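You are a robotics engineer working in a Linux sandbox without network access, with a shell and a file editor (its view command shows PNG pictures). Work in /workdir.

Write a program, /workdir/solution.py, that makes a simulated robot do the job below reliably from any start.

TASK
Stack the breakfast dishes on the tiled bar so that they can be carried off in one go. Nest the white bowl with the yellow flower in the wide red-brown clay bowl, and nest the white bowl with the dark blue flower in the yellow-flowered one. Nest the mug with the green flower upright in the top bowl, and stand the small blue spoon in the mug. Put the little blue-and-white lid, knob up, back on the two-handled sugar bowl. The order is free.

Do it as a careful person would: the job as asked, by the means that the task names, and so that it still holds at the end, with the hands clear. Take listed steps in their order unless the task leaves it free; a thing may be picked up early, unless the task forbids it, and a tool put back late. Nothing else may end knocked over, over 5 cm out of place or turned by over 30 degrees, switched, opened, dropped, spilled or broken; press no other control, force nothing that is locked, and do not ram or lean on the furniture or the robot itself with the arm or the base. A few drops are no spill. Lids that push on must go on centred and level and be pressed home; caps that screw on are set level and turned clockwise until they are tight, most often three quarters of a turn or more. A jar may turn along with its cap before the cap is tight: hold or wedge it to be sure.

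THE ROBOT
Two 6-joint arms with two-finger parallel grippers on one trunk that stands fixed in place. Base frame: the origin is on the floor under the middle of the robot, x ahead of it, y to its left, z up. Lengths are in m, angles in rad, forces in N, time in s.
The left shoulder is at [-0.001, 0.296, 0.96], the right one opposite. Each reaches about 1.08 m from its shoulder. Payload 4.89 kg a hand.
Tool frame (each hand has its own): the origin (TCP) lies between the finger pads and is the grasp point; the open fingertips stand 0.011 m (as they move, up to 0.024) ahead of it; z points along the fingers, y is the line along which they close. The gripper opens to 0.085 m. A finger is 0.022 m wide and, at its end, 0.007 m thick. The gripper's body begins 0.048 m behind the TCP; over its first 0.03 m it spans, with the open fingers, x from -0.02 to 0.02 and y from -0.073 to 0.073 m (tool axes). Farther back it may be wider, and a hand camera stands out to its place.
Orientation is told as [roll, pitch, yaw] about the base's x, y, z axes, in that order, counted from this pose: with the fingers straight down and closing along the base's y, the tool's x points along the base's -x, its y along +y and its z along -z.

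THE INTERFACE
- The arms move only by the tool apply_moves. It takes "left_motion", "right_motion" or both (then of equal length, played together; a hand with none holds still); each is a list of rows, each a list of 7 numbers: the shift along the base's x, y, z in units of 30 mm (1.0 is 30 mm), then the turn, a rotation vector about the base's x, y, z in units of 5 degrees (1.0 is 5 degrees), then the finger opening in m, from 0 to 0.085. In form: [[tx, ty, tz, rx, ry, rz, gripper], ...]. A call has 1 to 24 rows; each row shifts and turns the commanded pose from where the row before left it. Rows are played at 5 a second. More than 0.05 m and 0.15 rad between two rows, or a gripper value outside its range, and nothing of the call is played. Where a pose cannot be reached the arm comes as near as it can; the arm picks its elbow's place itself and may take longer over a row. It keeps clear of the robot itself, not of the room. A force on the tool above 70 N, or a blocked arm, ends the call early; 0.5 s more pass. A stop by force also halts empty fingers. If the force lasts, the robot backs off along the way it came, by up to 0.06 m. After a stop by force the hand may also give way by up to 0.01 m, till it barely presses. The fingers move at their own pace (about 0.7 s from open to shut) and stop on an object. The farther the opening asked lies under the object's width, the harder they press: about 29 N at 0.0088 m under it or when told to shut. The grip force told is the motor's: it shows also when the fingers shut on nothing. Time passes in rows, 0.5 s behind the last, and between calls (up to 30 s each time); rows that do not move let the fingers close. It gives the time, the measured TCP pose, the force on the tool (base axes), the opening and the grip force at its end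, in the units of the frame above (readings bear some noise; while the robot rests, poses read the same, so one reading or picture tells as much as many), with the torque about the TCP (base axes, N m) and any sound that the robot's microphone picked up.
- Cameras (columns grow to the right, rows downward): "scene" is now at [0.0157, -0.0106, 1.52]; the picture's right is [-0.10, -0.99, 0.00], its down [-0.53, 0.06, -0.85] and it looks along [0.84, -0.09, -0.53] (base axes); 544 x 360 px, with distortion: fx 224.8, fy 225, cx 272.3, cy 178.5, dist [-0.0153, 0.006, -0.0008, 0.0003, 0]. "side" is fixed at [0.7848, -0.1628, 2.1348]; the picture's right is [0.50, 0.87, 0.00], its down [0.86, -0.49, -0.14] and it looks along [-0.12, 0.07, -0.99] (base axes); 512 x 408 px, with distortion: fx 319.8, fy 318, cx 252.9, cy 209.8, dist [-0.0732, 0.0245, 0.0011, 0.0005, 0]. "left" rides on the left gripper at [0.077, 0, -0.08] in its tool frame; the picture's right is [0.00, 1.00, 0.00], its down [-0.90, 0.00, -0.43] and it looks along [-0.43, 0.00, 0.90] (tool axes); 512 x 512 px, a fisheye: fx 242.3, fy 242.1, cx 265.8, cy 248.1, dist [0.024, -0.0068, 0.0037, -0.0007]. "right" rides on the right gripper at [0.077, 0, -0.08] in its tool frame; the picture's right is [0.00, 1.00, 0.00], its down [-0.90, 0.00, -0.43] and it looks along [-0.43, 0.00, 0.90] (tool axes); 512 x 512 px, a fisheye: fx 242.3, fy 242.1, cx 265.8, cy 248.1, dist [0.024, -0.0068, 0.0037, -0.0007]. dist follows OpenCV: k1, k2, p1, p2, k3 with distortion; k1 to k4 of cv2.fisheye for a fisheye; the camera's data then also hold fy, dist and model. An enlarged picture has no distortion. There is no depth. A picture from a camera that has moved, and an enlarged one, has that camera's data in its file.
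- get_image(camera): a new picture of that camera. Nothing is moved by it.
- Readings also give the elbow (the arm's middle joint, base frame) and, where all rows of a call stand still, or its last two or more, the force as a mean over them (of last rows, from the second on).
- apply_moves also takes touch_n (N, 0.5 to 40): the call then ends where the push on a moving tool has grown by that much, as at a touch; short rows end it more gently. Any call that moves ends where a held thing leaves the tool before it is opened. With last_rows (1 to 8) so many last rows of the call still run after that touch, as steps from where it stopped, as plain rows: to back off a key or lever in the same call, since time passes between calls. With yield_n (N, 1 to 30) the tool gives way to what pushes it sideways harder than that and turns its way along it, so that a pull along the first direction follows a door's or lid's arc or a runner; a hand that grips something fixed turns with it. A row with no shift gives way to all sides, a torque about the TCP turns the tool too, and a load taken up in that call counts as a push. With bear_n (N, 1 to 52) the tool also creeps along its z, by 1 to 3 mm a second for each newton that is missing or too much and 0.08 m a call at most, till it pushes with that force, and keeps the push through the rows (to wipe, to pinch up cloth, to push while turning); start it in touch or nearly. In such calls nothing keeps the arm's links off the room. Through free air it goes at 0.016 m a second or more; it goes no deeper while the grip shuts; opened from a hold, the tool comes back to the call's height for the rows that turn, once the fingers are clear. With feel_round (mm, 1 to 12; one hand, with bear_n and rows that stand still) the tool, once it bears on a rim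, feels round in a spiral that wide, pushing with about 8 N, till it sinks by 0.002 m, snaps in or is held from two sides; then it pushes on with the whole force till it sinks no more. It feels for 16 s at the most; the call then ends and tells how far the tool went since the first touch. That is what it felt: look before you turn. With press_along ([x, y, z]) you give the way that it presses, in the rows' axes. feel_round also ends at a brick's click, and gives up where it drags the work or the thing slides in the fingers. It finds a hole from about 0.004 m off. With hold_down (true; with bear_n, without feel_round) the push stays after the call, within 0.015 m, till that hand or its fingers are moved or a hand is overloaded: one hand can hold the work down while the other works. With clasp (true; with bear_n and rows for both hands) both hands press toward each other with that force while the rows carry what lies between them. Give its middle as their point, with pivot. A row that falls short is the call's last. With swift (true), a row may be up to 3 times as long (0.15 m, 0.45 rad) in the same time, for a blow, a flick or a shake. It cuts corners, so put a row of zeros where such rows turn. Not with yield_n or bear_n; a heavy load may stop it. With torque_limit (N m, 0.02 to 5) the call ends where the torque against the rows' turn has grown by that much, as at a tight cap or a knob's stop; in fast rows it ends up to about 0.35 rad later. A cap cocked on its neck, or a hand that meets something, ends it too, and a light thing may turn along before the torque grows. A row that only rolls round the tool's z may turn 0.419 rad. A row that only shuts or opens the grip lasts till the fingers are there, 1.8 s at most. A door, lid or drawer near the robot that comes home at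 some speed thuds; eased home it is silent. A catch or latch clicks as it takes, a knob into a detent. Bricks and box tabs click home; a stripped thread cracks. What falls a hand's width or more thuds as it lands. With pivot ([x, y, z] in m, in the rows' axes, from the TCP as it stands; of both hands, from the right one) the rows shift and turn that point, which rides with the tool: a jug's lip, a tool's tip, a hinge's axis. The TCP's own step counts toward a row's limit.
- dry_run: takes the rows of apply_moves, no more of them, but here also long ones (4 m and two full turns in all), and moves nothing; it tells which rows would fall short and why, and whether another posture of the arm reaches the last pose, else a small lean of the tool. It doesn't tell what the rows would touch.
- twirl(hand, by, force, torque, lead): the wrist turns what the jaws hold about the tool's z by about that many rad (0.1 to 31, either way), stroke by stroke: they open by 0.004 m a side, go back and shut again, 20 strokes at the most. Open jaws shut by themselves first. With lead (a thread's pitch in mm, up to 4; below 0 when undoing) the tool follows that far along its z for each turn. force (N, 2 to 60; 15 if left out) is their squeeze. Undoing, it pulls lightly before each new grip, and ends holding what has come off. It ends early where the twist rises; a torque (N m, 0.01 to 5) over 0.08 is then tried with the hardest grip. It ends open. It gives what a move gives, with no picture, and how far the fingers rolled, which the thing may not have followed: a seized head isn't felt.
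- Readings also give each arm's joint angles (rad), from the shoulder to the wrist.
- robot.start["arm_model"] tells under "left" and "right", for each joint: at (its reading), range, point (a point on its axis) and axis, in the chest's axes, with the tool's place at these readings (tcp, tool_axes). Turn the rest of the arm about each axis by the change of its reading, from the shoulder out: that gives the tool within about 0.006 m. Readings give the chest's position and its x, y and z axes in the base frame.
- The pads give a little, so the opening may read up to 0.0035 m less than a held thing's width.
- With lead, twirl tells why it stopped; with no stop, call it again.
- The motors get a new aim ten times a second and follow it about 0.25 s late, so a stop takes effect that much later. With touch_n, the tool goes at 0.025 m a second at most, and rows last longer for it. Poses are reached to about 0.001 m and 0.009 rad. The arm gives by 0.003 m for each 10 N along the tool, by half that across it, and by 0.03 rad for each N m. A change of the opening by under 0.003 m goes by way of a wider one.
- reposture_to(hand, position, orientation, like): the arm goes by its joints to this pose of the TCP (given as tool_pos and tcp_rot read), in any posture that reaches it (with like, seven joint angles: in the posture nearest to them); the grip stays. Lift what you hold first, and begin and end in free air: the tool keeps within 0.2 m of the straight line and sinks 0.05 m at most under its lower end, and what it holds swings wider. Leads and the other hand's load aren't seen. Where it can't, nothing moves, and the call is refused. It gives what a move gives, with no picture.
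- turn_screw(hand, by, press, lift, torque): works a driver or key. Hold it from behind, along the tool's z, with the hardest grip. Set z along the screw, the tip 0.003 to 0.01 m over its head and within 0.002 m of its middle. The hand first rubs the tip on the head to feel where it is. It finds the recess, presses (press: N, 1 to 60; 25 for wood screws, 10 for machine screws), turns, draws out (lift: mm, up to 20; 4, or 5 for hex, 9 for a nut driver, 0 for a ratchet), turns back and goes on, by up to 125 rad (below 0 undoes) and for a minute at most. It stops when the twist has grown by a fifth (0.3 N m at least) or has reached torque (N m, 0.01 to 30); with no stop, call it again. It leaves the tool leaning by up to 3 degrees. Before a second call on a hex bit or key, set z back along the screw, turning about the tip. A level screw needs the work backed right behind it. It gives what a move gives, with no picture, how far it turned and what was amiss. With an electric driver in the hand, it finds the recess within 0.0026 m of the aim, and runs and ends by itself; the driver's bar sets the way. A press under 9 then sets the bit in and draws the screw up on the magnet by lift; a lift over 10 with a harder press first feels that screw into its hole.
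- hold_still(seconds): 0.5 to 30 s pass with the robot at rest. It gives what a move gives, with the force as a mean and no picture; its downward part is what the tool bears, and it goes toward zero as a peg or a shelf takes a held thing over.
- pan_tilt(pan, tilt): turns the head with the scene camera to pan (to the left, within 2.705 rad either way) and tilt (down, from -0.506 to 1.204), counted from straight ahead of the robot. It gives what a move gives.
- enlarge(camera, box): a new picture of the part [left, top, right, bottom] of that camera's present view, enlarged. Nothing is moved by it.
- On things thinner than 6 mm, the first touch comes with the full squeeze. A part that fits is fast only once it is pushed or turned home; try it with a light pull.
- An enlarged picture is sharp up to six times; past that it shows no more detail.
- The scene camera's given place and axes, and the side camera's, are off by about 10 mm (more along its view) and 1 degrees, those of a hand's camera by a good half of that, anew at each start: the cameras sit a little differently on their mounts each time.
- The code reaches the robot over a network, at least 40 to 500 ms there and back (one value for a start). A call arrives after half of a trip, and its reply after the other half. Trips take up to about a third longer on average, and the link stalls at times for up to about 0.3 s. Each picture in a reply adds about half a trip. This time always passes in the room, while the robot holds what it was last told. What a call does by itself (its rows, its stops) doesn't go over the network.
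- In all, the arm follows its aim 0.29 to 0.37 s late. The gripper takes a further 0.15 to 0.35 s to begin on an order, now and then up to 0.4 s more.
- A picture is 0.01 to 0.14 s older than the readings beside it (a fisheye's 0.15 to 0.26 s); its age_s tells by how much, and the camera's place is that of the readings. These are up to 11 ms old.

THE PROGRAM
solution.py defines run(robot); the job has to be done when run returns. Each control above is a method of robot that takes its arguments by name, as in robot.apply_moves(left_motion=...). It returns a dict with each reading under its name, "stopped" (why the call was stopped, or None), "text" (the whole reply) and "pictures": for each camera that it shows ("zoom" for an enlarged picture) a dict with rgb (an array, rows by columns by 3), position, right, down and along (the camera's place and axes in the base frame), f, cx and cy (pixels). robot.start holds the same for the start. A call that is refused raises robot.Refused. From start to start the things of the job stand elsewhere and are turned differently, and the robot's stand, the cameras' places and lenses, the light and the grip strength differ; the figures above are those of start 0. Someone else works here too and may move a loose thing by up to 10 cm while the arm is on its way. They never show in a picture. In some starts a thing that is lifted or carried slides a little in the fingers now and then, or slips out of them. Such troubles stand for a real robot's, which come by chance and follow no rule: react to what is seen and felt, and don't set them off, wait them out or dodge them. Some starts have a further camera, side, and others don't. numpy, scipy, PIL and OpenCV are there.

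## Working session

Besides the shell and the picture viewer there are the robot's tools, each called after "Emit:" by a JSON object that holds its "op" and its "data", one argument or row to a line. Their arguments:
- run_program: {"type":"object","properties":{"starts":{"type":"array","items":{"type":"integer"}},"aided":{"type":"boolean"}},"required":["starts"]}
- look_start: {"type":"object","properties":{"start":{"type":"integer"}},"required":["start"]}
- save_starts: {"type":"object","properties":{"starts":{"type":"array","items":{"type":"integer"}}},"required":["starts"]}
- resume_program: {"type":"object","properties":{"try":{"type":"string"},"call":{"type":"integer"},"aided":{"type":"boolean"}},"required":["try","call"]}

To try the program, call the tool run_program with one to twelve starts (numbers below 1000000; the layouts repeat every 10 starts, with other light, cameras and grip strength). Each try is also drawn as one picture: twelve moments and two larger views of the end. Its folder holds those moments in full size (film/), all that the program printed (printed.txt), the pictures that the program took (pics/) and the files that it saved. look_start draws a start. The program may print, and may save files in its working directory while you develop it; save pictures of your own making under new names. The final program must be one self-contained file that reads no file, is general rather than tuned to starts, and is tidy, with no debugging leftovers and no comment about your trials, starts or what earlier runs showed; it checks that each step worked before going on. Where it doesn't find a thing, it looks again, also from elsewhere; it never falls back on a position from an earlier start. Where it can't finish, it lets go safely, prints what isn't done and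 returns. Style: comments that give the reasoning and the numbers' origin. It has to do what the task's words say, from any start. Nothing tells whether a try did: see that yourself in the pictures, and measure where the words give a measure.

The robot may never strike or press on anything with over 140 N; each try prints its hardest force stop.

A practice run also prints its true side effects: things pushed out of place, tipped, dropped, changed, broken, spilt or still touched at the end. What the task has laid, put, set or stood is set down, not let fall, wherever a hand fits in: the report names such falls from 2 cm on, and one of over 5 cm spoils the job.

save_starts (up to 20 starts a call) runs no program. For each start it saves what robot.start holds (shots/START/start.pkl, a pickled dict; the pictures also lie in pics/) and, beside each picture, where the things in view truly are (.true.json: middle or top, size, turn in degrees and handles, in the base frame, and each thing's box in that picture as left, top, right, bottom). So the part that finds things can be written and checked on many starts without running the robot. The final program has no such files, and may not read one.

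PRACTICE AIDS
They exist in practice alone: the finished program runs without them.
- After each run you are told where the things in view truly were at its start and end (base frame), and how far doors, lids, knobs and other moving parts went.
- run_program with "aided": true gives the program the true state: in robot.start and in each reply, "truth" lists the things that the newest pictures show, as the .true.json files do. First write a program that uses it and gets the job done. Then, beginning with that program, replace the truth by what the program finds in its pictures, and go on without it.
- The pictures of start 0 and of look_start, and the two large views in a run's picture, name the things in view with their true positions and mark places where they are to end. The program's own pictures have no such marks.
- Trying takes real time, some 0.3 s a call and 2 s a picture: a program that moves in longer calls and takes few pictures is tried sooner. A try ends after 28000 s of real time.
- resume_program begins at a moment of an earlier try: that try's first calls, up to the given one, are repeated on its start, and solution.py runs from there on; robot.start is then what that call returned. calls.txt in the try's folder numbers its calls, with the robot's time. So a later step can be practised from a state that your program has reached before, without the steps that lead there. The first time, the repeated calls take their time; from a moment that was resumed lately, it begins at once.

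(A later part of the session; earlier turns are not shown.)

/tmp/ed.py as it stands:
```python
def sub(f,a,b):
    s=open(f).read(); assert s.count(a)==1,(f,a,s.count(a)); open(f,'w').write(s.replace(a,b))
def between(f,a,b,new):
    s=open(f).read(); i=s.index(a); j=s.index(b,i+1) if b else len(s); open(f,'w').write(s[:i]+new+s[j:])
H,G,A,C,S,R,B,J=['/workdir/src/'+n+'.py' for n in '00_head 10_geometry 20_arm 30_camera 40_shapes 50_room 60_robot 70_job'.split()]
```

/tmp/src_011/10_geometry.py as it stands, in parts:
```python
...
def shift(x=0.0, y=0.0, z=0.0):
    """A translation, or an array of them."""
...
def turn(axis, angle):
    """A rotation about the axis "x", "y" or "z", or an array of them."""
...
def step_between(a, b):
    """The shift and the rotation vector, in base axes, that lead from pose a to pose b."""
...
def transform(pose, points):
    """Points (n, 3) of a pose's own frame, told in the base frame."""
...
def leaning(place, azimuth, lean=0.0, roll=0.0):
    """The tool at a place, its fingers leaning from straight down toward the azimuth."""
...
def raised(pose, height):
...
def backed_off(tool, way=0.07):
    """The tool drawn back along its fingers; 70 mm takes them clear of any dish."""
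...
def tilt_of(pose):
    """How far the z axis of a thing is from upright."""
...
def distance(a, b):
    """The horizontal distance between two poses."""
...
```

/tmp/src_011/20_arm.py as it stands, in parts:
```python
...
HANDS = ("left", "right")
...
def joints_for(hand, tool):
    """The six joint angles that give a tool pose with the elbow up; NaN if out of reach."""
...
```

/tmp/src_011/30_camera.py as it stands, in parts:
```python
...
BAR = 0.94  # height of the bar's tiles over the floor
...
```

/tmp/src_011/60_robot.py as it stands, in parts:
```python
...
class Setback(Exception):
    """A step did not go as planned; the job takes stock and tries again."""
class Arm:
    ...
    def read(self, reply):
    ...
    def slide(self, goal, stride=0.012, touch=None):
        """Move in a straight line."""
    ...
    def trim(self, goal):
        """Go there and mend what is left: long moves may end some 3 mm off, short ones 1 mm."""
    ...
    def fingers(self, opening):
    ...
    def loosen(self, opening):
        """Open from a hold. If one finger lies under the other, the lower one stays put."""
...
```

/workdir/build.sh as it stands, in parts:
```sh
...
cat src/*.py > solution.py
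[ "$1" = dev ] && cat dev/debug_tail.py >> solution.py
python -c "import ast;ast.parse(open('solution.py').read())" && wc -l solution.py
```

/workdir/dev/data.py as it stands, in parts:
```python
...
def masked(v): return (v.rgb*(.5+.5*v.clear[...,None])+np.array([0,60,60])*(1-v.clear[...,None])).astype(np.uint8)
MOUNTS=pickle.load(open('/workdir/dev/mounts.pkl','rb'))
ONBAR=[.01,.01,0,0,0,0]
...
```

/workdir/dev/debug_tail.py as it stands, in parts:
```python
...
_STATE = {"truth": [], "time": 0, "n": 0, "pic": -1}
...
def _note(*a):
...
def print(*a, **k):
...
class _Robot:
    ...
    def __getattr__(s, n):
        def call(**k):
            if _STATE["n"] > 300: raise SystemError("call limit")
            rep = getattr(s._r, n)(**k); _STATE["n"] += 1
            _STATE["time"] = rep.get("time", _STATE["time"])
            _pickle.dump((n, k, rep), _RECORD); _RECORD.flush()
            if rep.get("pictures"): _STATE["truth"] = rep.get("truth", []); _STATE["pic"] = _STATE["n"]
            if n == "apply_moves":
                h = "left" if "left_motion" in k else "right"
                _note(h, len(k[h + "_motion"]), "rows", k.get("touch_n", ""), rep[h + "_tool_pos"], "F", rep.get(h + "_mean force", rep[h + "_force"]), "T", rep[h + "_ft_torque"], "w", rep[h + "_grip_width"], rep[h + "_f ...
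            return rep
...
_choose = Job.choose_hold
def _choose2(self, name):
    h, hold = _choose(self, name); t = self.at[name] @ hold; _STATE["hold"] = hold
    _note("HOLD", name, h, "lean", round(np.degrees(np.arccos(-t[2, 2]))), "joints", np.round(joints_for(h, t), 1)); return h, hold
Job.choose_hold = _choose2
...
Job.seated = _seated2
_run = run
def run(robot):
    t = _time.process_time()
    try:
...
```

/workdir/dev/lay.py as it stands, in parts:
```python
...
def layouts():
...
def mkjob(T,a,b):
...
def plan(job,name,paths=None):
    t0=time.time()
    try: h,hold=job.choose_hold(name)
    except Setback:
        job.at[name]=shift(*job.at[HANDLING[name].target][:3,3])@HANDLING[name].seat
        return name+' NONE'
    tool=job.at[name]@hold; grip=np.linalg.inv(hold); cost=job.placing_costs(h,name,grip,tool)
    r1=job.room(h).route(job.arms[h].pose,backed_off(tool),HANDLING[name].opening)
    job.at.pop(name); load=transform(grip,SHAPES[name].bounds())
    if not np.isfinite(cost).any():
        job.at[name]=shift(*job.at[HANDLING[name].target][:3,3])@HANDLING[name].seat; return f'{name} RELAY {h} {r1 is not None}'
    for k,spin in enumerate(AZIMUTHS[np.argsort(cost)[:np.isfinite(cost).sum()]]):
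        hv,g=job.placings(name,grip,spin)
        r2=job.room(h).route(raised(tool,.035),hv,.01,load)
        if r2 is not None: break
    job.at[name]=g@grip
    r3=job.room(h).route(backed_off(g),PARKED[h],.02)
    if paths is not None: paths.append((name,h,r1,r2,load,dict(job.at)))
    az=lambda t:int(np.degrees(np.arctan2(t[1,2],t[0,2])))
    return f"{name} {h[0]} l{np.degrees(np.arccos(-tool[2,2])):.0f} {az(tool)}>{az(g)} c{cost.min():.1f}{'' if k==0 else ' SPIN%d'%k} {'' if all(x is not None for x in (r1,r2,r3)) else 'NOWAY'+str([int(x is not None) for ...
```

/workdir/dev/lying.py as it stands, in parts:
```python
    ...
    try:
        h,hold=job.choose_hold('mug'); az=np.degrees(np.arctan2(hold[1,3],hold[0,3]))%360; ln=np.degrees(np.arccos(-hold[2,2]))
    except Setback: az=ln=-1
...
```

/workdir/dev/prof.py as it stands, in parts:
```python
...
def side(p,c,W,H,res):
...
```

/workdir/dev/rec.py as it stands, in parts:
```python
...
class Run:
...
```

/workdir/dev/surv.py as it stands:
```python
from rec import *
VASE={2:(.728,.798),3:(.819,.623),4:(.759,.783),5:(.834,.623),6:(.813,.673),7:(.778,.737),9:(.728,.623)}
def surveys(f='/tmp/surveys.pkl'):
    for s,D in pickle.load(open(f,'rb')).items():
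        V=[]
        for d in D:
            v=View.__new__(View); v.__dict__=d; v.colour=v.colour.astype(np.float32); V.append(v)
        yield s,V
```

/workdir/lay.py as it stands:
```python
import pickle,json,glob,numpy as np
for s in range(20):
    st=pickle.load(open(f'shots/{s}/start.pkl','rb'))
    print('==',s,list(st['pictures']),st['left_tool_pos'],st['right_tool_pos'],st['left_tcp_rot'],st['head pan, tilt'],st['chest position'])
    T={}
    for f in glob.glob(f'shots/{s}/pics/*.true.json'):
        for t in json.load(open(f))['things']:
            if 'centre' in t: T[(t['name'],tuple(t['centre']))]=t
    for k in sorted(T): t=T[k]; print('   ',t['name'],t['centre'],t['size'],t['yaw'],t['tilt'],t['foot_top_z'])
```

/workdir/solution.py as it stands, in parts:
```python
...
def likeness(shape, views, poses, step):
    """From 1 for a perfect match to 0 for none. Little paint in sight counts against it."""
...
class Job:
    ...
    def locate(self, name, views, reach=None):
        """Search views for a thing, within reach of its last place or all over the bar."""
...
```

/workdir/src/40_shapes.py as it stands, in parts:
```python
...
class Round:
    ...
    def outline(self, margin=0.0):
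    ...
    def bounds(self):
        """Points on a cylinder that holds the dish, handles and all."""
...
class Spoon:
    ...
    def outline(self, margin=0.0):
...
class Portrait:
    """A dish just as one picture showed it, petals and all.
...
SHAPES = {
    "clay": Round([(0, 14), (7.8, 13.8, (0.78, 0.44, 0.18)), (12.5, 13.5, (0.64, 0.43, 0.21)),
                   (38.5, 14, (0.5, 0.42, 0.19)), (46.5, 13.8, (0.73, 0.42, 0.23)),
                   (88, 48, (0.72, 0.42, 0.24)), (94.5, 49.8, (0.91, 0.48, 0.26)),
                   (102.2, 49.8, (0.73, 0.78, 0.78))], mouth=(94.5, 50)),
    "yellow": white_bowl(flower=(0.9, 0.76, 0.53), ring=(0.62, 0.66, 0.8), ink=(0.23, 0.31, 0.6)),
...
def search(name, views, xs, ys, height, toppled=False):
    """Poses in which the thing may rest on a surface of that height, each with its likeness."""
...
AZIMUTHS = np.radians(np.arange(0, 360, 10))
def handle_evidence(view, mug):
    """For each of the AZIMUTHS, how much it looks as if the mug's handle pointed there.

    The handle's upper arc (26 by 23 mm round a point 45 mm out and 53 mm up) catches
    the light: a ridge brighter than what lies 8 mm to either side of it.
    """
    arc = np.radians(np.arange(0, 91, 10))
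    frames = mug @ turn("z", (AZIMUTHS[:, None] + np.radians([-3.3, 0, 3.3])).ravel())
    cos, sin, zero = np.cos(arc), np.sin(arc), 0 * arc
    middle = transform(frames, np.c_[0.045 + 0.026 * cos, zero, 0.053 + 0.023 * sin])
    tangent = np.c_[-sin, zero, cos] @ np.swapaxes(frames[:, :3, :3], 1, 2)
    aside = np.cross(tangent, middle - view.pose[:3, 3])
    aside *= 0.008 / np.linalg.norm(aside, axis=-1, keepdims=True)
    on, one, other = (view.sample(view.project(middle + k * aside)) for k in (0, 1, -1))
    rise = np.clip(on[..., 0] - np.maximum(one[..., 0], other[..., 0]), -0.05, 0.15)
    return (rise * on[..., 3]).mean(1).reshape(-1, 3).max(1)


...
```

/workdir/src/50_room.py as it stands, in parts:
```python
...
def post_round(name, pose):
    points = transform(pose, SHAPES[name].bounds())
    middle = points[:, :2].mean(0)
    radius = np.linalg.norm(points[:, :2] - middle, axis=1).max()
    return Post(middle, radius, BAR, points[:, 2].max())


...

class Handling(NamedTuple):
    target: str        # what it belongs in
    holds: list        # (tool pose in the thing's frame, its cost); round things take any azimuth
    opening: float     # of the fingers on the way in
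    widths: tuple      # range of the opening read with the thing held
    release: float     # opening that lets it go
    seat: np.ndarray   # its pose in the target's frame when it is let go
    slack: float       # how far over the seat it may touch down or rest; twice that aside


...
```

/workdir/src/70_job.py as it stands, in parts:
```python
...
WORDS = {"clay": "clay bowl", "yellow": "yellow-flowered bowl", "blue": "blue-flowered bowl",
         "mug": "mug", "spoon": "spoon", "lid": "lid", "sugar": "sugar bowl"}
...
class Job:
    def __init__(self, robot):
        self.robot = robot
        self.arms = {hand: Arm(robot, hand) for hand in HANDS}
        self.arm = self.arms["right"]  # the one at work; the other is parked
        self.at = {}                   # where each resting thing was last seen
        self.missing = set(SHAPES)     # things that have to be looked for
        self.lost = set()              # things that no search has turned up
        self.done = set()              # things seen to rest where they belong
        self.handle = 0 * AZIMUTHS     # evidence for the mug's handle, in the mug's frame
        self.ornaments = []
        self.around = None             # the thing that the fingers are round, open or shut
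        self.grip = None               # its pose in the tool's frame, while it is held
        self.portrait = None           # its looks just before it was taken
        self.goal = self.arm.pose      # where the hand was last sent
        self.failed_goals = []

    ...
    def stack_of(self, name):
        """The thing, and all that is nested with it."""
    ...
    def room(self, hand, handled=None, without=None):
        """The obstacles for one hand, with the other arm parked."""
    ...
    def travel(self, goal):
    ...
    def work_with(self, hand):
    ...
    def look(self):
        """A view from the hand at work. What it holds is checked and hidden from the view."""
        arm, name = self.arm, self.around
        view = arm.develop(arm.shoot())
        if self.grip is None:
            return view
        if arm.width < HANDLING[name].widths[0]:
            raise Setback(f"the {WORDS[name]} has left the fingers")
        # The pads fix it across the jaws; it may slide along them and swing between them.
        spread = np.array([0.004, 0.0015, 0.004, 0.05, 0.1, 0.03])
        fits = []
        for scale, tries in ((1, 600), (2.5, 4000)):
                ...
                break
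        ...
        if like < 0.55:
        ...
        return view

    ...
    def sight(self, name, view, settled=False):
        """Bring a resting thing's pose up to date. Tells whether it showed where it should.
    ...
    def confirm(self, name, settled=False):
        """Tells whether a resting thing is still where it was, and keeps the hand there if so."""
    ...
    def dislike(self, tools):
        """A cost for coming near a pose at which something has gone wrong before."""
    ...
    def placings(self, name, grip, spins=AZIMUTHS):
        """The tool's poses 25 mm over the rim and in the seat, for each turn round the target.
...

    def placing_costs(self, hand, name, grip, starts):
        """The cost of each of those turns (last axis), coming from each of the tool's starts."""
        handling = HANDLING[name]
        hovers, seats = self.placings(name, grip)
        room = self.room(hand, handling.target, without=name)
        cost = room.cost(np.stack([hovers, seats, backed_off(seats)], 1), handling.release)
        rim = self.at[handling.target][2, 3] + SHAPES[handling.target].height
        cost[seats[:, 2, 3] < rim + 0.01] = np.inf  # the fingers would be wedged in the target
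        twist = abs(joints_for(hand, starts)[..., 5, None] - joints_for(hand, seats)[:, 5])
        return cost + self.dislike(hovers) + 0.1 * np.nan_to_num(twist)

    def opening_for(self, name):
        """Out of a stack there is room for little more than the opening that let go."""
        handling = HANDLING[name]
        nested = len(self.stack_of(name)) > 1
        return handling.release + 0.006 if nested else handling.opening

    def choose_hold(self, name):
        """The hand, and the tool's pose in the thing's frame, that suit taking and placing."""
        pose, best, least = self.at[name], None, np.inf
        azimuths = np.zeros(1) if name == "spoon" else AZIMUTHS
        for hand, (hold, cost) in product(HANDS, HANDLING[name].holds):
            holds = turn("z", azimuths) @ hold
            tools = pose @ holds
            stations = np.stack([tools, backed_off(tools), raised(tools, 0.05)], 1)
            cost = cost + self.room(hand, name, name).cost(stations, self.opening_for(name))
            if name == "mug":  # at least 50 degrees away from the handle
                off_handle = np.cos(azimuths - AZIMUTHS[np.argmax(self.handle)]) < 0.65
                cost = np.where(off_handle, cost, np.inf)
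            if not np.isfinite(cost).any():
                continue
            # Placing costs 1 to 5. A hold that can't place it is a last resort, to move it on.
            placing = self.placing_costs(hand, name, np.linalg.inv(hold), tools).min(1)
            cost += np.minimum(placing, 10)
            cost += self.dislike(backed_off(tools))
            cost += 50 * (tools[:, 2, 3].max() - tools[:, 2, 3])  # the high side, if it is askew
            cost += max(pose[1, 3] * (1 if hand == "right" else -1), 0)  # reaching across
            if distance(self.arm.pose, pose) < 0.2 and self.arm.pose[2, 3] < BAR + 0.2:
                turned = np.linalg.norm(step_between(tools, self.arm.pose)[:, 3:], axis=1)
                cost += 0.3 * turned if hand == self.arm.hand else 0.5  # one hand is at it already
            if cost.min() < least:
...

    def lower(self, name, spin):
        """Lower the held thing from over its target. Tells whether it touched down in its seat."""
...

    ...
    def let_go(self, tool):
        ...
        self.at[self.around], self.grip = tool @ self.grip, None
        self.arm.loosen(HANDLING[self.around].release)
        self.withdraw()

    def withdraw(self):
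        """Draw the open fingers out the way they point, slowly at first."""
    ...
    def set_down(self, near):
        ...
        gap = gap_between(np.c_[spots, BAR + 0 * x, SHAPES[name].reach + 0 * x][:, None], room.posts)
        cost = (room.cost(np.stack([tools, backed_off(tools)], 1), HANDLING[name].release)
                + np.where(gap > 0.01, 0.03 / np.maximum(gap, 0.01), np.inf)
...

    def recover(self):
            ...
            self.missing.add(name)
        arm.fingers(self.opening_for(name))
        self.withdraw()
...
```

```bash
cd /workdir && python - <<'EOF'
exec(open('/tmp/ed.py').read())
sub(R,'''    points = transform(pose, SHAPES[name].bounds())
    middle''','''    # On its side, a mug with handles all round would leave no room at its mouth.
    shape = SHAPES[name]
    points = transform(pose, shape.outline(0.005) if tilt_of(pose) > 1.2 else shape.bounds())
    middle''')
sub(R,'''    middle = points[:, :2].mean(0)
''','''    middle = (points[:, :2].min(0) + points[:, :2].max(0)) / 2
''')
EOF
cd dev && (OMP_NUM_THREADS=1 python lying.py 1 5 > /tmp/l1.txt & OMP_NUM_THREADS=1 python lying.py 2 5 > /tmp/l2.txt; wait; cat /tmp/l1.txt /tmp/l2.txt | grep -E "NO|REL|Count")
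```

```text
8 [0.43 0.11] yaw -74 ha -60 mouthgap 0.02 az -1 lean -1 mug NONE
5 [0.48 0.06] yaw -49 ha 60 mouthgap 0.03 az -1 lean -1 mug NONE
8 [0.56 0.02] yaw -144 ha 60 mouthgap 0.00 az -1 lean -1 mug NONE
3 [0.69 0.14] yaw 20 ha -60 mouthgap 0.11 az -1 lean -1 mug NONE
6 [0.53 0.17] yaw -76 ha -60 mouthgap 0.02 az -1 lean -1 mug NONE
7 [0.43 0.3 ] yaw 54 ha -60 mouthgap 0.06 az 213 lean 13 mug l l82 -114>-90 c0.4 NOWAY[0, 1, 1]
8 [ 0.61 -0.12] yaw -179 ha 60 mouthgap 0.00 az -1 lean -1 mug NONE
9 [0.51 0.17] yaw 39 ha -60 mouthgap 0.12 az -1 lean -1 mug NONE
Counter({'ok': 42, 'NONE': 7, 'NOWAY': 1}) 52.744975090026855
1 [0.69 0.17] yaw 57 ha -60 mouthgap 0.10 az -1 lean -1 mug NONE
9 [0.57 0.06] yaw -142 ha -60 mouthgap 0.03 az -1 lean -1 mug NONE
1 [0.66 0.09] yaw -2 ha 279 mouthgap 0.12 az -1 lean -1 mug NONE
3 [0.73 0.04] yaw 57 ha -60 mouthgap 0.14 az -1 lean -1 mug NONE
4 [0.66 0.29] yaw 19 ha -60 mouthgap 0.08 az -1 lean -1 mug NONE
8 [0.42 0.1 ] yaw -95 ha 101 mouthgap 0.01 az -1 lean -1 mug NONE
2 [0.44 0.52] yaw 26 ha -60 mouthgap 0.07 az -1 lean -1 mug NONE
8 [0.43 0.08] yaw -48 ha 94 mouthgap 0.01 az 194 lean 45 mug l l75 175>-60 c0.6 NOWAY[0, 1, 1]
Counter({'ok': 42, 'NONE': 7, 'NOWAY': 1}) 53.676825761795044
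```

```bash
cd /workdir && python - <<'EOF'
exec(open('/tmp/ed.py').read())
between(R,'class Handling(NamedTuple)',None,'''class Hold(NamedTuple):
    tool: np.ndarray         # its pose in the thing's frame; round things take any azimuth
    cost: float
    opening: float           # of the fingers on the way in
    widths: tuple            # range of the opening read with the thing held
    release: float           # opening that lets it go
    off_handle: float = 0.0  # how far round the mug from its handle it has to be


def bowl_holds():
    """The fingers lie along the wall, which slopes by 44 degrees, and pinch it 18 mm deep.

    Between nested walls there is little more room than the outer finger needs, hence the
    narrow release.
    """
    return [Hold(leaning((-0.0795, 0, 0.056), 0, np.radians(44), roll) @ shift(z=0.018 - 0.024),
                 0.0, 0.036, (0.003, 0.009), 0.0105) for roll in (-np.pi / 2, np.pi / 2)]


def lid_holds():
    """The knob, 36 mm wide at 60 mm up, lies between the pads' ends, clear of the dome."""
    return [Hold(leaning((0, 0, 0.061), 0, np.radians(lean)) @ shift(x=-0.004, z=-0.018),
                 abs(lean - 35) / 60, 0.06, (0.028, 0.04), 0.056) for lean in (15, 35, 50, 62)]


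def mug_holds():
    """The wall is pinched with the pads' whole 38 mm, or as deep as their links clear the rim.

    Leaning along the wall spoils the fit, but adds reach and gets at a mug on its side. If its
    mouth is out of reach too, it is stood up by the waist, 78 mm wide, between wide open fingers.
    """
    wall = [Hold(leaning((0.037, 0, 0.0915), np.pi / 2, lean, roll)
                 @ shift(z=0.038 - 0.024 - 0.0195 * abs(np.tan(lean))),
                 2.5 * abs(lean), 0.032, (0.003, 0.015), 0.026, np.radians(50))
            for lean in np.radians((-45, -28, -13, 0, 13, 28, 45)) for roll in (0, np.pi)]
    waist = [Hold(leaning((0, 0, 0.05), np.pi, np.radians(75), roll) @ shift(z=-0.005),
                  0.0, 0.085, (0.072, 0.082), 0.085, np.radians(110)) for roll in (0, np.pi)]
    return wall + waist


def spoon_holds():
    """The handle is taken 18 mm from its end, with the fingertips on the bar.

    The camera is toward the spoon's bowl; fingers that lean that way too keep it high, with
    the mug in sight. A hold by the neck only serves to fetch the spoon out of a tight spot.
    """
    return [Hold(leaning((x, 0, 0), np.pi + np.radians(skew), -np.radians(lean))
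                 @ shift(x=0.011 * np.sign(lean), z=-0.0235),
                 (28 - lean) / 40 + abs(skew) / 12, 0.026, (0.004, 0.016), 0.03)
            for x, lean, skew in product((-0.052, 0.012), (-30, -15, 0, 15, 28), range(-12, 13, 6))]


class Handling(NamedTuple):
    target: str       # what it belongs in
    holds: list
    seat: np.ndarray  # its pose in the target's frame when it is let go
    slack: float      # how far over the seat it may touch down or rest; twice that aside


# In the order of work: the lid goes on before the stack has grown tall and is in the way.
HANDLING = {
    # If a bowl droops in the fingers, the outer one touches down early: 1 mm for each degree.
    "yellow": Handling("clay", bowl_holds(), shift(z=0.014), 0.011),
    "blue": Handling("yellow", bowl_holds(), shift(z=0.015), 0.011),
    # The lid's skirt goes 6 mm into the sugar bowl, so a lid on the rim shows in its height.
    "lid": Handling("sugar", lid_holds(), shift(z=0.084), 0.003),
    "mug": Handling("blue", mug_holds(), shift(z=0.016), 0.007),
    # The spoon is let go on the mug's floor with both tip and handle 15 mm from the wall,
    # 10 degrees steeper than it comes to rest.
    "spoon": Handling("mug", spoon_holds(),
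                      shift(0.018, 0, 0.005) @ turn("y", np.radians(65)) @ shift(x=-0.07), 0.012),
}


''')
f=J
sub(f,'''        self.grip = None               # its pose''','''        self.hold = None               # how they are meant to sit on it
        self.grip = None               # its pose''')
sub(f,'if arm.width < HANDLING[name].widths[0]:','if arm.width < self.hold.widths[0]:')
between(f,'    def placing_costs','    def lower','''    def placing_costs(self, hand, name, grip, starts):
        """The cost of each of those turns (last axis), coming from each of the tool's starts."""
        target = HANDLING[name].target
        hovers, seats = self.placings(name, grip)
        cost = self.room(hand, target, without=name).cost(
            np.stack([hovers, seats, backed_off(seats)], 1), HANDLING[name].holds[0].release)
        rim = self.at[target][2, 3] + SHAPES[target].height
        cost[seats[:, 2, 3] < rim + 0.01] = np.inf  # the fingers would be wedged in the target
        twist = abs(joints_for(hand, starts)[..., 5, None] - joints_for(hand, seats)[:, 5])
        return cost + self.dislike(hovers) + 0.1 * np.nan_to_num(twist)

    def choose_hold(self, name):
        """The hand and the hold that best suit both taking and placing."""
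        pose, best, least = self.at[name], None, np.inf
        azimuths = np.zeros(1) if name == "spoon" else AZIMUTHS
        off_handle = np.arccos(np.cos(azimuths - AZIMUTHS[np.argmax(self.handle)]))
        for hand, hold in product(HANDS, HANDLING[name].holds):
            if len(self.stack_of(name)) > 1:  # in a stack, there is little room for a finger
                hold = hold._replace(opening=min(hold.release + 0.006, hold.opening))
            holds = turn("z", azimuths) @ hold.tool
            tools = pose @ holds
            stations = np.stack([tools, backed_off(tools), raised(tools, 0.05)], 1)
            cost = hold.cost + self.room(hand, name, without=name).cost(stations, hold.opening)
            cost[off_handle < hold.off_handle - 1e-6] = np.inf
            if not np.isfinite(cost).any():
                continue
            # Placing costs 1 to 5. A hold that can't place it is a last resort, to move it on.
            placing = self.placing_costs(hand, name, np.linalg.inv(hold.tool), tools).min(1)
            cost += np.minimum(placing, 10) + self.dislike(backed_off(tools))
            cost += 50 * (tools[:, 2, 3].max() - tools[:, 2, 3])  # the high side, if it is askew
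            cost += max(pose[1, 3] * (1 if hand == "right" else -1), 0)  # reaching across
            if distance(self.arm.pose, pose) < 0.2 and self.arm.pose[2, 3] < BAR + 0.2:
                turned = np.linalg.norm(step_between(tools, self.arm.pose)[:, 3:], axis=1)
                cost += 0.3 * turned if hand == self.arm.hand else 0.5  # one hand is at it already
            if cost.min() < least:
                best, least = (hand, hold._replace(tool=holds[np.argmin(cost)])), cost.min()
        if best is None:
            raise Setback(f"no hand can get at the {WORDS[name]}")
        return best

    # -- Taking and placing ---------------------------------------------------

    def approach(self, name):
        """Set the open fingers round the thing. Tells whether it was still as it was seen."""
        hand, self.hold = self.choose_hold(name)
        self.work_with(hand)
        arm, handle = self.arm, AZIMUTHS[np.argmax(self.handle)]
        arm.opening = self.hold.opening
        self.travel(backed_off(self.at[name] @ self.hold.tool))
        if not self.confirm(name):
            return False
        if name == "mug" and np.cos(handle - AZIMUTHS[np.argmax(self.handle)]) < 0.97:
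            return False
        # In, ready to stop at a touch, and a last look before the fingers shut.
        planned, self.around = self.at[name], name
        goal = planned @ self.hold.tool
        arm.trim(backed_off(goal, 0.05 if name == "mug" else 0.04))
        if arm.slide(raised(goal, 0.005 if name == "spoon" else 0), 0.005, touch=2.5):
            raise Setback(f"the fingers met something on their way to the {WORDS[name]}")
        view = self.look()
        if not self.sight(name, view) or distance(planned, self.at[name]) > 0.005:
            self.failed_goals.append(self.goal)
            self.withdraw()
            return False
        shape = SHAPES[name]
        self.portrait = shape if name == "spoon" else Portrait(shape, view, self.at[name])
        return True

    def take(self, name):
        if not any(self.approach(name) for _ in range(4)):
            raise Setback(f"the fingers could not be set round the {WORDS[name]}")
        arm, goal = self.arm, self.at[name] @ self.hold.tool
        if name == "spoon":  # only 3 mm thick: the fingertips have to be right on the bar
            arm.trim(raised(goal, 0.004))
            arm.slide(raised(goal, -0.006), 0.001, touch=2)
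        else:
            arm.trim(goal)
        arm.fingers(0)
        if not self.hold.widths[0] < arm.width < self.hold.widths[1]:
            raise Setback(f"the fingers shut to {1000 * arm.width:.0f} mm on the {WORDS[name]}")
        self.grip = taken = np.linalg.inv(arm.pose) @ self.at.pop(name)
        arm.slide(raised(arm.pose, 0.035), 0.008)
        self.look()
        # In a sound grip, what lies between the pads stays there to within a millimetre or so.
        slid = (self.grip @ np.linalg.inv(taken) @ shift(z=0.018))[2, 3] - 0.018
        if slid > 0.005:
            raise Setback(f"the {WORDS[name]} has slid {1000 * slid:.0f} mm out of the fingers")

''')
sub(f,'self.arm.loosen(HANDLING[self.around].release)','self.arm.loosen(self.hold.release)')
sub(f,'1), HANDLING[name].release)','1), self.hold.release)')
sub(f,'arm.fingers(self.opening_for(name))','arm.fingers(self.hold.opening)')
d='/workdir/dev/'
sub(d+'lay.py','try: h,hold=job.choose_hold(name)','try: h,H=job.choose_hold(name); hold=H.tool')
sub(d+'lay.py','HANDLING[name].opening','H.opening')
sub(d+'lying.py',"h,hold=job.choose_hold('mug');","h,hold=job.choose_hold('mug'); hold=hold.tool;")
sub(d+'debug_tail.py','h, hold = _choose(self, name); t = self.at[name] @ hold; _STATE["hold"] = hold','h, hold = _choose(self, name); t = self.at[name] @ hold.tool; _STATE["hold"] = hold.tool')
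sub(d+'debug_tail.py','''"joints", np.round''','''"rel", round(np.degrees(np.arccos(-hold.tool[2, 2]))), "az", round(np.degrees(np.arctan2(hold.tool[1, 3], hold.tool[0, 3]))), "handle", 10 * np.argmax(self.handle), "joints", np.round''')
EOF
cd dev && (OMP_NUM_THREADS=1 python lying.py 1 5 > /tmp/l1.txt & OMP_NUM_THREADS=1 python lying.py 2 5 > /tmp/l2.txt; wait; cat /tmp/l1.txt /tmp/l2.txt | grep -E "NO|REL|Count")
```

```text
8 [0.43 0.11] yaw -74 ha -60 mouthgap 0.02 az 180 lean 75 mug RELAY left True
5 [0.48 0.06] yaw -49 ha 60 mouthgap 0.03 az 170 lean 75 mug RELAY left True
8 [0.56 0.02] yaw -144 ha 60 mouthgap 0.00 az 210 lean 75 mug RELAY left True
3 [0.69 0.14] yaw 20 ha -60 mouthgap 0.11 az 190 lean 75 mug RELAY left True
6 [0.53 0.17] yaw -76 ha -60 mouthgap 0.02 az 170 lean 75 mug RELAY left True
7 [0.43 0.3 ] yaw 54 ha -60 mouthgap 0.06 az 213 lean 13 mug l l82 -114>-90 c0.4 NOWAY[0, 1, 1]
8 [ 0.61 -0.12] yaw -179 ha 60 mouthgap 0.00 az 170 lean 75 mug RELAY left True
9 [0.51 0.17] yaw 39 ha -60 mouthgap 0.12 az 180 lean 75 mug RELAY left True
Counter({'ok': 42, 'RELAY': 7, 'NOWAY': 1}) 68.5285210609436
1 [0.69 0.17] yaw 57 ha -60 mouthgap 0.10 az 190 lean 75 mug RELAY left True
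9 [0.57 0.06] yaw -142 ha -60 mouthgap 0.03 az 190 lean 75 mug RELAY left True
1 [0.66 0.09] yaw -2 ha 279 mouthgap 0.12 az 160 lean 75 mug RELAY left True
3 [0.73 0.04] yaw 57 ha -60 mouthgap 0.14 az 160 lean 75 mug RELAY left True
4 [0.66 0.29] yaw 19 ha -60 mouthgap 0.08 az 190 lean 75 mug RELAY left True
8 [0.42 0.1 ] yaw -95 ha 101 mouthgap 0.01 az 210 lean 75 mug RELAY left True
2 [0.44 0.52] yaw 26 ha -60 mouthgap 0.07 az 190 lean 75 mug RELAY left True
8 [0.43 0.08] yaw -48 ha 94 mouthgap 0.01 az 194 lean 45 mug l l75 175>-60 c0.6 NOWAY[0, 1, 1]
Counter({'ok': 42, 'RELAY': 7, 'NOWAY': 1}) 70.14825987815857
```

```bash
cd /workdir && python - <<'EOF'
exec(open('/tmp/ed.py').read())
d='/workdir/dev/debug_tail.py'
sub(d,'''            if _STATE["n"] > 300: raise SystemError("call limit")
''','''            if _STATE["n"] > 480: raise SystemError("call limit")
            if n == "apply_moves" and _STATE.pop("drop", None):
                key = [q for q in k if q.endswith("_motion")][0]; rows = k[key]
                cut = int(_STATE["rng"].integers(2, max(len(rows) - 2, 3))); _note("CHAOS drop at row", cut, "of", len(rows))
                call(**{key: rows[:cut] + [r[:6] + [_STATE["open"]] for r in (rows + [[0.0] * 7] * 4)[cut:cut + 4]]})
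                return dict(call(**{key: [[0.0] * 7] * 3}), stopped="the held thing left the tool (practice drop)")
''')
sub(d,'''_run = run
def run(robot):
''','''_carry = Job.carry
def _carry2(self, name):
    if name in _CHAOS:
        _CHAOS.remove(name); _STATE["drop"] = True; _STATE["open"] = min(self.arm.width + 0.012, 0.085)
    return _carry(self, name)
Job.carry = _carry2
_set_down = Job.set_down
def _set_down2(self, near):
    name = self.around; _note("SETDOWN", name); _set_down(self, near); _note("  set at", np.round(self.at[name][:3, 3], 3))
Job.set_down = _set_down2
_run = run
def run(robot):
    _STATE["rng"] = np.random.default_rng(int(robot.start["pictures"]["scene"]["rgb"].sum()))
''')
EOF
cat > build.sh <<'EOF'
#!/bin/bash
cd /workdir
cat src/*.py > solution.py
if [ "$1" = dev ]; then shift; cat dev/debug_tail.py >> solution.py; echo "_CHAOS = \"$*\".split()" >> solution.py; fi
python -c "import ast;ast.parse(open('solution.py').read())" && wc -l solution.py
EOF
cat > dev/t.tmp.py <<'EOF'
from rec import *
from lay import mkjob,layouts
for run,pics in (('011_start51',(114,131)),('011_start43',(124,144)),('010_start45',(197,202))):
    r=Run(run); P=[n for n in r.pics() if pics[0]<=n<pics[1]][:3]; V=[r.view(n) for n in P]
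    t=[t for v in V for t in v.truth if 'mug' in t['name']]
    job=mkjob(*layouts()[0]); job.at={'mug':shift(*V[0].tool[:2,3],BAR)}; t0=time.time()
    ok=job.locate('mug',V,.22); p=job.at['mug']
    print(run,P,ok,(p@shift(z=.045))[:3,3],'tilt',np.degrees(tilt_of(p)).round(),likeness(SHAPES['mug'],V,p[None],.002),'handle',10*np.argsort(-job.handle)[:4],job.handle.max().round(2),f'{time.time()-t0:.0f}s',{k:v for k,v in t[0].items() if k!='box'})
EOF
cd dev && OMP_NUM_THREADS=1 python t.tmp.py
```

```text
011_start51 [114, 116, 118] True [0.6172 0.3227 0.979 ] tilt 88.0 [0.7368] handle [ 10 350   0  20] 0.19 22s {'name': 'talavera mug', 'centre': [0.628, 0.33, 0.97], 'size': [0.115, 0.076, 0.092], 'yaw': 30.0, 'tilt': 88, 'foot_top_z': [0.907, 1.032]}
011_start43 [124, 126, 128] True [0.525  0.0544 0.979 ] tilt 88.0 [0.754] handle [ 90 110 120 100] 0.12 20s {'name': 'talavera mug', 'centre': [0.523, 0.035, 0.987], 'size': [0.115, 0.076, 0.092], 'yaw': -92.0, 'tilt': 89, 'foot_top_z': [0.922, 1.052]}
010_start45 [197, 199, 201] True [0.4173 0.2024 0.979 ] tilt 88.0 [0.7643] handle [300 310 290 350] 0.45 21s {'name': 'talavera mug', 'centre': [0.406, 0.211, 0.969], 'size': [0.115, 0.076, 0.092], 'yaw': 140.0, 'tilt': 88, 'foot_top_z': [0.907, 1.032]}
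```

```bash
cd /workdir && python - <<'EOF'
exec(open('/tmp/ed.py').read())
sub(S,'''    return (rise * on[..., 3]).mean(1).reshape(-1, 3).max(1)
''','''    # A ridge is no handle if the mug's body is in front of it, or if it would be under the bar.
    ray = view.pose[:3, 3] - middle
    ray *= 0.012 / np.linalg.norm(ray, axis=-1, keepdims=True)
    x, y, z = np.moveaxis(transform(np.linalg.inv(mug), np.multiply.outer(range(1, 9), ray) + middle),
                          -1, 0)
    hidden = ((np.hypot(x, y) < 0.038) & (z < SHAPES["mug"].height)).any(0)
    rise = np.where(middle[..., 2] < BAR, -0.05, rise * on[..., 3] * ~hidden)
    return rise.mean(1).reshape(-1, 3).max(1)
''')
EOF
cat > dev/t.tmp.py <<'EOF'
from rec import *
for run,pics,c in (('011_start51',(114,131),(.6172,.3227)),('011_start43',(124,144),(.525,.0544)),('010_start45',(197,202),(.4173,.2024))):
    r=Run(run); P=[n for n in r.pics() if pics[0]<=n<pics[1]]; V=[r.view(n) for n in P]
    p=max(search('mug',V[:3],(c[0]-.03,c[0]+.03),(c[1]-.03,c[1]+.03),BAR,True),key=lambda f:f[1])[0]
    E=np.array([handle_evidence(v,p) for v in V]); print(run,10*E.argmax(1),E.max(1).round(2),10*np.argsort(-E[:3].sum(0))[:3],10*np.argsort(-E.sum(0))[:3])
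# upright: survey views
from surv import surveys
from lay import layouts
L=layouts()
for s,V in surveys():
    T=[t for v in V for t in v.truth if 'mug' in t['name']]; top=[t for t in T if 'top' in t][0]; cen=[t for t in T if 'centre' in t][0]
    p=shift(*top['top'][:2],BAR); d=np.array(cen['centre'][:2])-top['top'][:2]
    E=sum(handle_evidence(v,p) for v in V[1:6]); print(s,round(np.degrees(np.arctan2(d[1],d[0])))%360,10*E.argmax(),E.max().round(2),end=' | ')
EOF
cd dev && OMP_NUM_THREADS=1 python t.tmp.py
```

```text
011_start51 [140 140 120 140 300 170 300 120 180] [0.04 0.06 0.05 0.04 0.15 0.1  0.13 0.03 0.04] [140 130 160] [300 170 140]
011_start43 [120 260  60 250  60 120 100 120  60 120] [0.11 0.09 0.   0.11 0.   0.14 0.01 0.08 0.01 0.15] [120 110  80] [120 110 130]
010_start45 [300 300 300] [0.14 0.15 0.15] [300 290 230] [300 290 230]
30 187 190 0.5 | 31 24 30 0.32 | 32 121 130 0.27 | 33 315 310 0.28 | 34 36 30 0.12 | 35 190 190 0.47 | 36 152 150 0.38 | 37 97 100 0.34 | 38 97 100 0.32 | 39 267 260 0.56 | 42 121 130 0.4 | 43 315 320 0.26 | 44 36 30 0.06 | 45 190 190 0.36 | 46 152 150 0.46 | 47 97 100 0.38 | 
```

```bash
cd /workdir && ./build.sh dev mug spoon lid
```

```text
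1629 solution.py
```

Emit:
{"op": "run_program", "data": {
  "starts": [52,53,54,55,56,57],
  "aided": true
}}

```text
start 52: the program ran to its end; ended at 525 s after 158 calls; force stops 0; side effects: talavera mug tipped; picture: runs/012_start52/film.png
truly, at the start (base frame, m): talavera bowl middle [0.507, -0.23, 0.969], turned -59.0 degrees; talavera bowl middle [0.962, -0.083, 0.969], turned -95.0 degrees; talavera mug middle [0.464, 0.529, 0.986], turned 123.0 degrees; enamel spoon middle [0.507, 0.696, 0.942], turned 114.0 degrees; talavera mug top [0.473, 0.514, 0.944], turned 123.0 degrees; sugar bowl lid middle [0.733, 0.017, 0.974], turned 123.0 degrees; sugar bowl middle [0.973, 0.247, 0.985], turned 85.0 degrees; clay bowl middle [0.464, 0.099, 0.965], turned 0.0 degrees
truly, at the end (base frame, m): talavera bowl middle [0.463, 0.099, 0.983], turned -59.0 degrees; talavera bowl middle [0.463, 0.099, 0.998], turned -65.0 degrees; talavera mug middle [0.465, 0.262, 1.01], turned 108.0 degrees; enamel spoon middle [0.507, 0.696, 0.942], turned 114.0 degrees; talavera mug top [0.469, 0.287, 0.972], turned 108.0 degrees; sugar bowl lid middle [0.973, 0.248, 1.058], turned 130.0 degrees; sugar bowl middle [0.973, 0.247, 0.985], turned 85.0 degrees
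Setback: the held thing left the tool (practice drop).
Looking round for the lid.
Setback: the held thing left the tool (practice drop).
Looking round for the mug.
Setback: no hand can get at the mug.
Setback: no hand can get at the mug.
Setback: no hand can get at the mug.
Setback: no hand can get at the mug.
Setback: no hand can get at the mug.
Setback: no hand can get at the mug.
Setback: no hand can get at the mug.
Done: yellow-flowered bowl to clay bowl.
Done: blue-flowered bowl to yellow-flowered bowl.
Done: lid to sugar bowl.
NOT done: mug to blue-flowered bowl.
NOT done: spoon to mug.

start 53: the program ran to its end; ended at 932 s after 286 calls; force stops 0; side effects: none; picture: runs/012_start53/film.png
truly, at the start (base frame, m): talavera bowl middle [0.625, -0.32, 0.969], turned -5.0 degrees; talavera bowl middle [1.04, -0.299, 0.969], turned 51.0 degrees; talavera mug middle [0.688, 0.18, 0.986], turned -45.0 degrees; enamel spoon middle [0.588, 0.431, 0.942], turned 176.0 degrees; talavera mug top [0.676, 0.192, 0.944], turned -45.0 degrees; sugar bowl lid middle [0.931, -0.096, 0.974], turned -102.0 degrees; sugar bowl middle [0.973, 0.194, 0.985], turned 167.0 degrees; clay bowl middle [0.664, -0.113, 0.965], turned -83.0 degrees
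truly, at the end (base frame, m): talavera bowl middle [0.663, -0.113, 0.983], turned 5.0 degrees; talavera bowl middle [0.663, -0.115, 0.998], turned 73.0 degrees; talavera mug middle [0.678, -0.122, 1.031], turned -27.0 degrees; enamel spoon middle [0.671, -0.113, 1.045], turned -170.0 degrees; talavera mug top [0.663, -0.115, 0.989], turned -27.0 degrees; sugar bowl lid middle [0.973, 0.195, 1.058], turned -42.0 degrees; sugar bowl middle [0.974, 0.195, 0.985], turned 168.0 degrees
Setback: the held thing left the tool (practice drop).
Looking round for the lid.
Setback: the lid needs another hold to reach its place.
Setback: the lid needs another hold to reach its place.
Setback: the lid needs another hold to reach its place.
Setback: the lid needs another hold to reach its place.
Setback: the held thing left the tool (practice drop).
Looking round for the mug.
Looking round for the mug.
Looking round for the mug.
Looking round for the mug.
Looking round for the mug.
Setback: the fingers could not be set round the mug.
Setback: the held thing left the tool (practice drop).
Looking round for the spoon.
Done: yellow-flowered bowl to clay bowl.
Done: blue-flowered bowl to yellow-flowered bowl.
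Done: lid to sugar bowl.
Done: mug to blue-flowered bowl.
Done: spoon to mug.

start 54: the program ran to its end; ended at 704 s after 188 calls; force stops 0; side effects: talavera mug tipped; picture: runs/012_start54/film.png
truly, at the start (base frame, m): talavera bowl middle [0.533, -0.268, 0.969], turned -125.0 degrees; talavera bowl middle [0.839, -0.201, 0.969], turned 94.0 degrees; talavera mug middle [0.563, 0.283, 0.986], turned 35.0 degrees; enamel spoon middle [0.523, 0.51, 0.942], turned -76.0 degrees; talavera mug top [0.549, 0.273, 0.944], turned 35.0 degrees; sugar bowl lid middle [0.804, -0.005, 0.974], turned -98.0 degrees; sugar bowl middle [0.897, 0.159, 0.985], turned -142.0 degrees; clay bowl middle [0.506, -0.02, 0.965], turned -90.0 degrees
truly, at the end (base frame, m): talavera bowl middle [0.506, -0.013, 0.983], turned -103.0 degrees; talavera bowl middle [0.507, -0.015, 0.998], turned 123.0 degrees; talavera mug middle [0.525, -0.01, 1.03], turned 16.0 degrees; enamel spoon middle [0.523, 0.51, 0.942], turned -76.0 degrees; talavera mug top [0.496, 0.024, 1.021], turned 16.0 degrees; sugar bowl lid middle [0.896, 0.159, 1.058], turned -100.0 degrees; sugar bowl middle [0.897, 0.159, 0.985], turned -142.0 degrees
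Setback: the held thing left the tool (practice drop).
Looking round for the lid.
Setback: the held thing left the tool (practice drop).
Looking round for the mug.
Setback: the mug is nowhere to be seen.
Done: yellow-flowered bowl to clay bowl.
Done: blue-flowered bowl to yellow-flowered bowl.
Done: lid to sugar bowl.
NOT done: mug to blue-flowered bowl.
NOT done: spoon to mug.

start 55: the program ran to its end; ended at 581 s after 228 calls; force stops 0; side effects: none; picture: runs/012_start55/film.png
truly, at the start (base frame, m): talavera bowl middle [0.638, -0.335, 0.969], turned 97.0 degrees; talavera bowl middle [0.958, -0.366, 0.969], turned -159.0 degrees; talavera mug middle [0.447, 0.32, 0.986], turned -169.0 degrees; enamel spoon middle [0.632, 0.292, 0.942], turned -136.0 degrees; talavera mug top [0.464, 0.323, 0.944], turned -169.0 degrees; sugar bowl lid middle [0.851, -0.161, 0.974], turned 122.0 degrees; sugar bowl middle [0.936, 0.116, 0.985], turned -51.0 degrees; clay bowl middle [0.588, -0.115, 0.965], turned -105.0 degrees
truly, at the end (base frame, m): talavera bowl middle [0.589, -0.114, 0.983], turned 118.0 degrees; talavera bowl middle [0.588, -0.114, 0.998], turned -140.0 degrees; talavera mug middle [0.573, -0.107, 1.032], turned 155.0 degrees; enamel spoon middle [0.598, -0.12, 1.046], turned 151.0 degrees; talavera mug top [0.587, -0.115, 0.989], turned 155.0 degrees; sugar bowl lid middle [0.935, 0.113, 1.058], turned 99.0 degrees; sugar bowl middle [0.936, 0.116, 0.985], turned -51.0 degrees
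Setback: the held thing left the tool (practice drop).
Looking round for the lid.
The lid did not touch down in its seat.
Looking round for the mug.
Setback: the held thing left the tool (practice drop).
Looking round for the mug.
Setback: the held thing left the tool (practice drop).
Looking round for the spoon.
Looking round for the mug.
Looking round for the spoon.
Done: yellow-flowered bowl to clay bowl.
Done: blue-flowered bowl to yellow-flowered bowl.
Done: lid to sugar bowl.
Done: mug to blue-flowered bowl.
Done: spoon to mug.

start 56: the program ran to its end; ended at 471 s after 195 calls; force stops 0; side effects: none; picture: runs/012_start56/film.png
truly, at the start (base frame, m): talavera bowl middle [0.614, -0.274, 0.969], turned -98.0 degrees; talavera bowl middle [0.819, -0.217, 0.969], turned 13.0 degrees; talavera mug middle [0.473, 0.281, 0.986], turned 152.0 degrees; enamel spoon middle [0.63, 0.297, 0.942], turned -88.0 degrees; talavera mug top [0.488, 0.273, 0.944], turned 152.0 degrees; sugar bowl lid middle [0.827, -0.002, 0.974], turned 171.0 degrees; sugar bowl middle [0.97, 0.138, 0.985], turned 97.0 degrees; clay bowl middle [0.563, -0.023, 0.965], turned -4.0 degrees
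truly, at the end (base frame, m): talavera bowl middle [0.563, -0.028, 0.983], turned -79.0 degrees; talavera bowl middle [0.565, -0.032, 0.998], turned 31.0 degrees; talavera mug middle [0.577, -0.021, 1.031], turned 41.0 degrees; enamel spoon middle [0.572, -0.036, 1.045], turned 151.0 degrees; talavera mug top [0.565, -0.032, 0.989], turned 41.0 degrees; sugar bowl lid middle [0.97, 0.138, 1.058], turned 167.0 degrees; sugar bowl middle [0.97, 0.138, 0.985], turned 97.0 degrees
Setback: the held thing left the tool (practice drop).
Looking round for the lid.
Setback: the held thing left the tool (practice drop).
Looking round for the mug.
Setback: the held thing left the tool (practice drop).
Looking round for the spoon.
Done: yellow-flowered bowl to clay bowl.
Done: blue-flowered bowl to yellow-flowered bowl.
Done: lid to sugar bowl.
Done: mug to blue-flowered bowl.
Done: spoon to mug.

start 57: the program ran to its end; ended at 875 s after 308 calls; force stops 0; side effects: sugar lid was dropped, not set down; picture: runs/012_start57/film.png
truly, at the start (base frame, m): talavera bowl middle [0.614, -0.355, 0.969], turned -128.0 degrees; talavera bowl middle [0.907, -0.256, 0.969], turned -47.0 degrees; talavera mug middle [0.465, 0.274, 0.986], turned 98.0 degrees; enamel spoon middle [0.47, 0.499, 0.942], turned 42.0 degrees; talavera mug top [0.467, 0.257, 0.944], turned 98.0 degrees; sugar bowl lid middle [0.894, -0.052, 0.974], turned 11.0 degrees; sugar bowl middle [0.949, 0.131, 0.985], turned 173.0 degrees; clay bowl middle [0.514, -0.092, 0.965], turned 80.0 degrees
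truly, at the end (base frame, m): talavera bowl middle [0.512, -0.088, 0.983], turned -97.0 degrees; talavera bowl middle [0.51, -0.09, 0.998], turned -29.0 degrees; talavera mug middle [0.527, -0.084, 1.031], turned 17.0 degrees; enamel spoon middle [0.507, -0.099, 1.046], turned 68.0 degrees; talavera mug top [0.51, -0.09, 0.989], turned 17.0 degrees; sugar bowl lid middle [0.951, -0.019, 0.97], turned -15.0 degrees; sugar bowl middle [0.949, 0.131, 0.985], turned 173.0 degrees
Setback: the held thing left the tool (practice drop).
Looking round for the lid.
Setback: the lid is nowhere to be seen.
Setback: the held thing left the tool (practice drop).
Looking round for the mug.
Looking round for the mug.
Setback: the mug has slid 9 mm out of the fingers.
The mug did not touch down in its seat.
Setback: stopped in row 7 (left hand): the held thing left the tool; the commanded pose is now the measured one.
Looking round for the spoon.
Setback: stopped in row 7 (left hand): the held thing left the tool; the commanded pose is now the measured one.
Looking round for the spoon.
Setback: the held thing left the tool (practice drop).
Looking round for the spoon.
Setback: stopped in row 7 (left hand): the held thing left the tool; the commanded pose is now the measured one.
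Looking round for the spoon.
Done: yellow-flowered bowl to clay bowl.
Done: blue-flowered bowl to yellow-flowered bowl.
NOT done: lid to sugar bowl.
Done: mug to blue-flowered bowl.
Done: spoon to mug.
```

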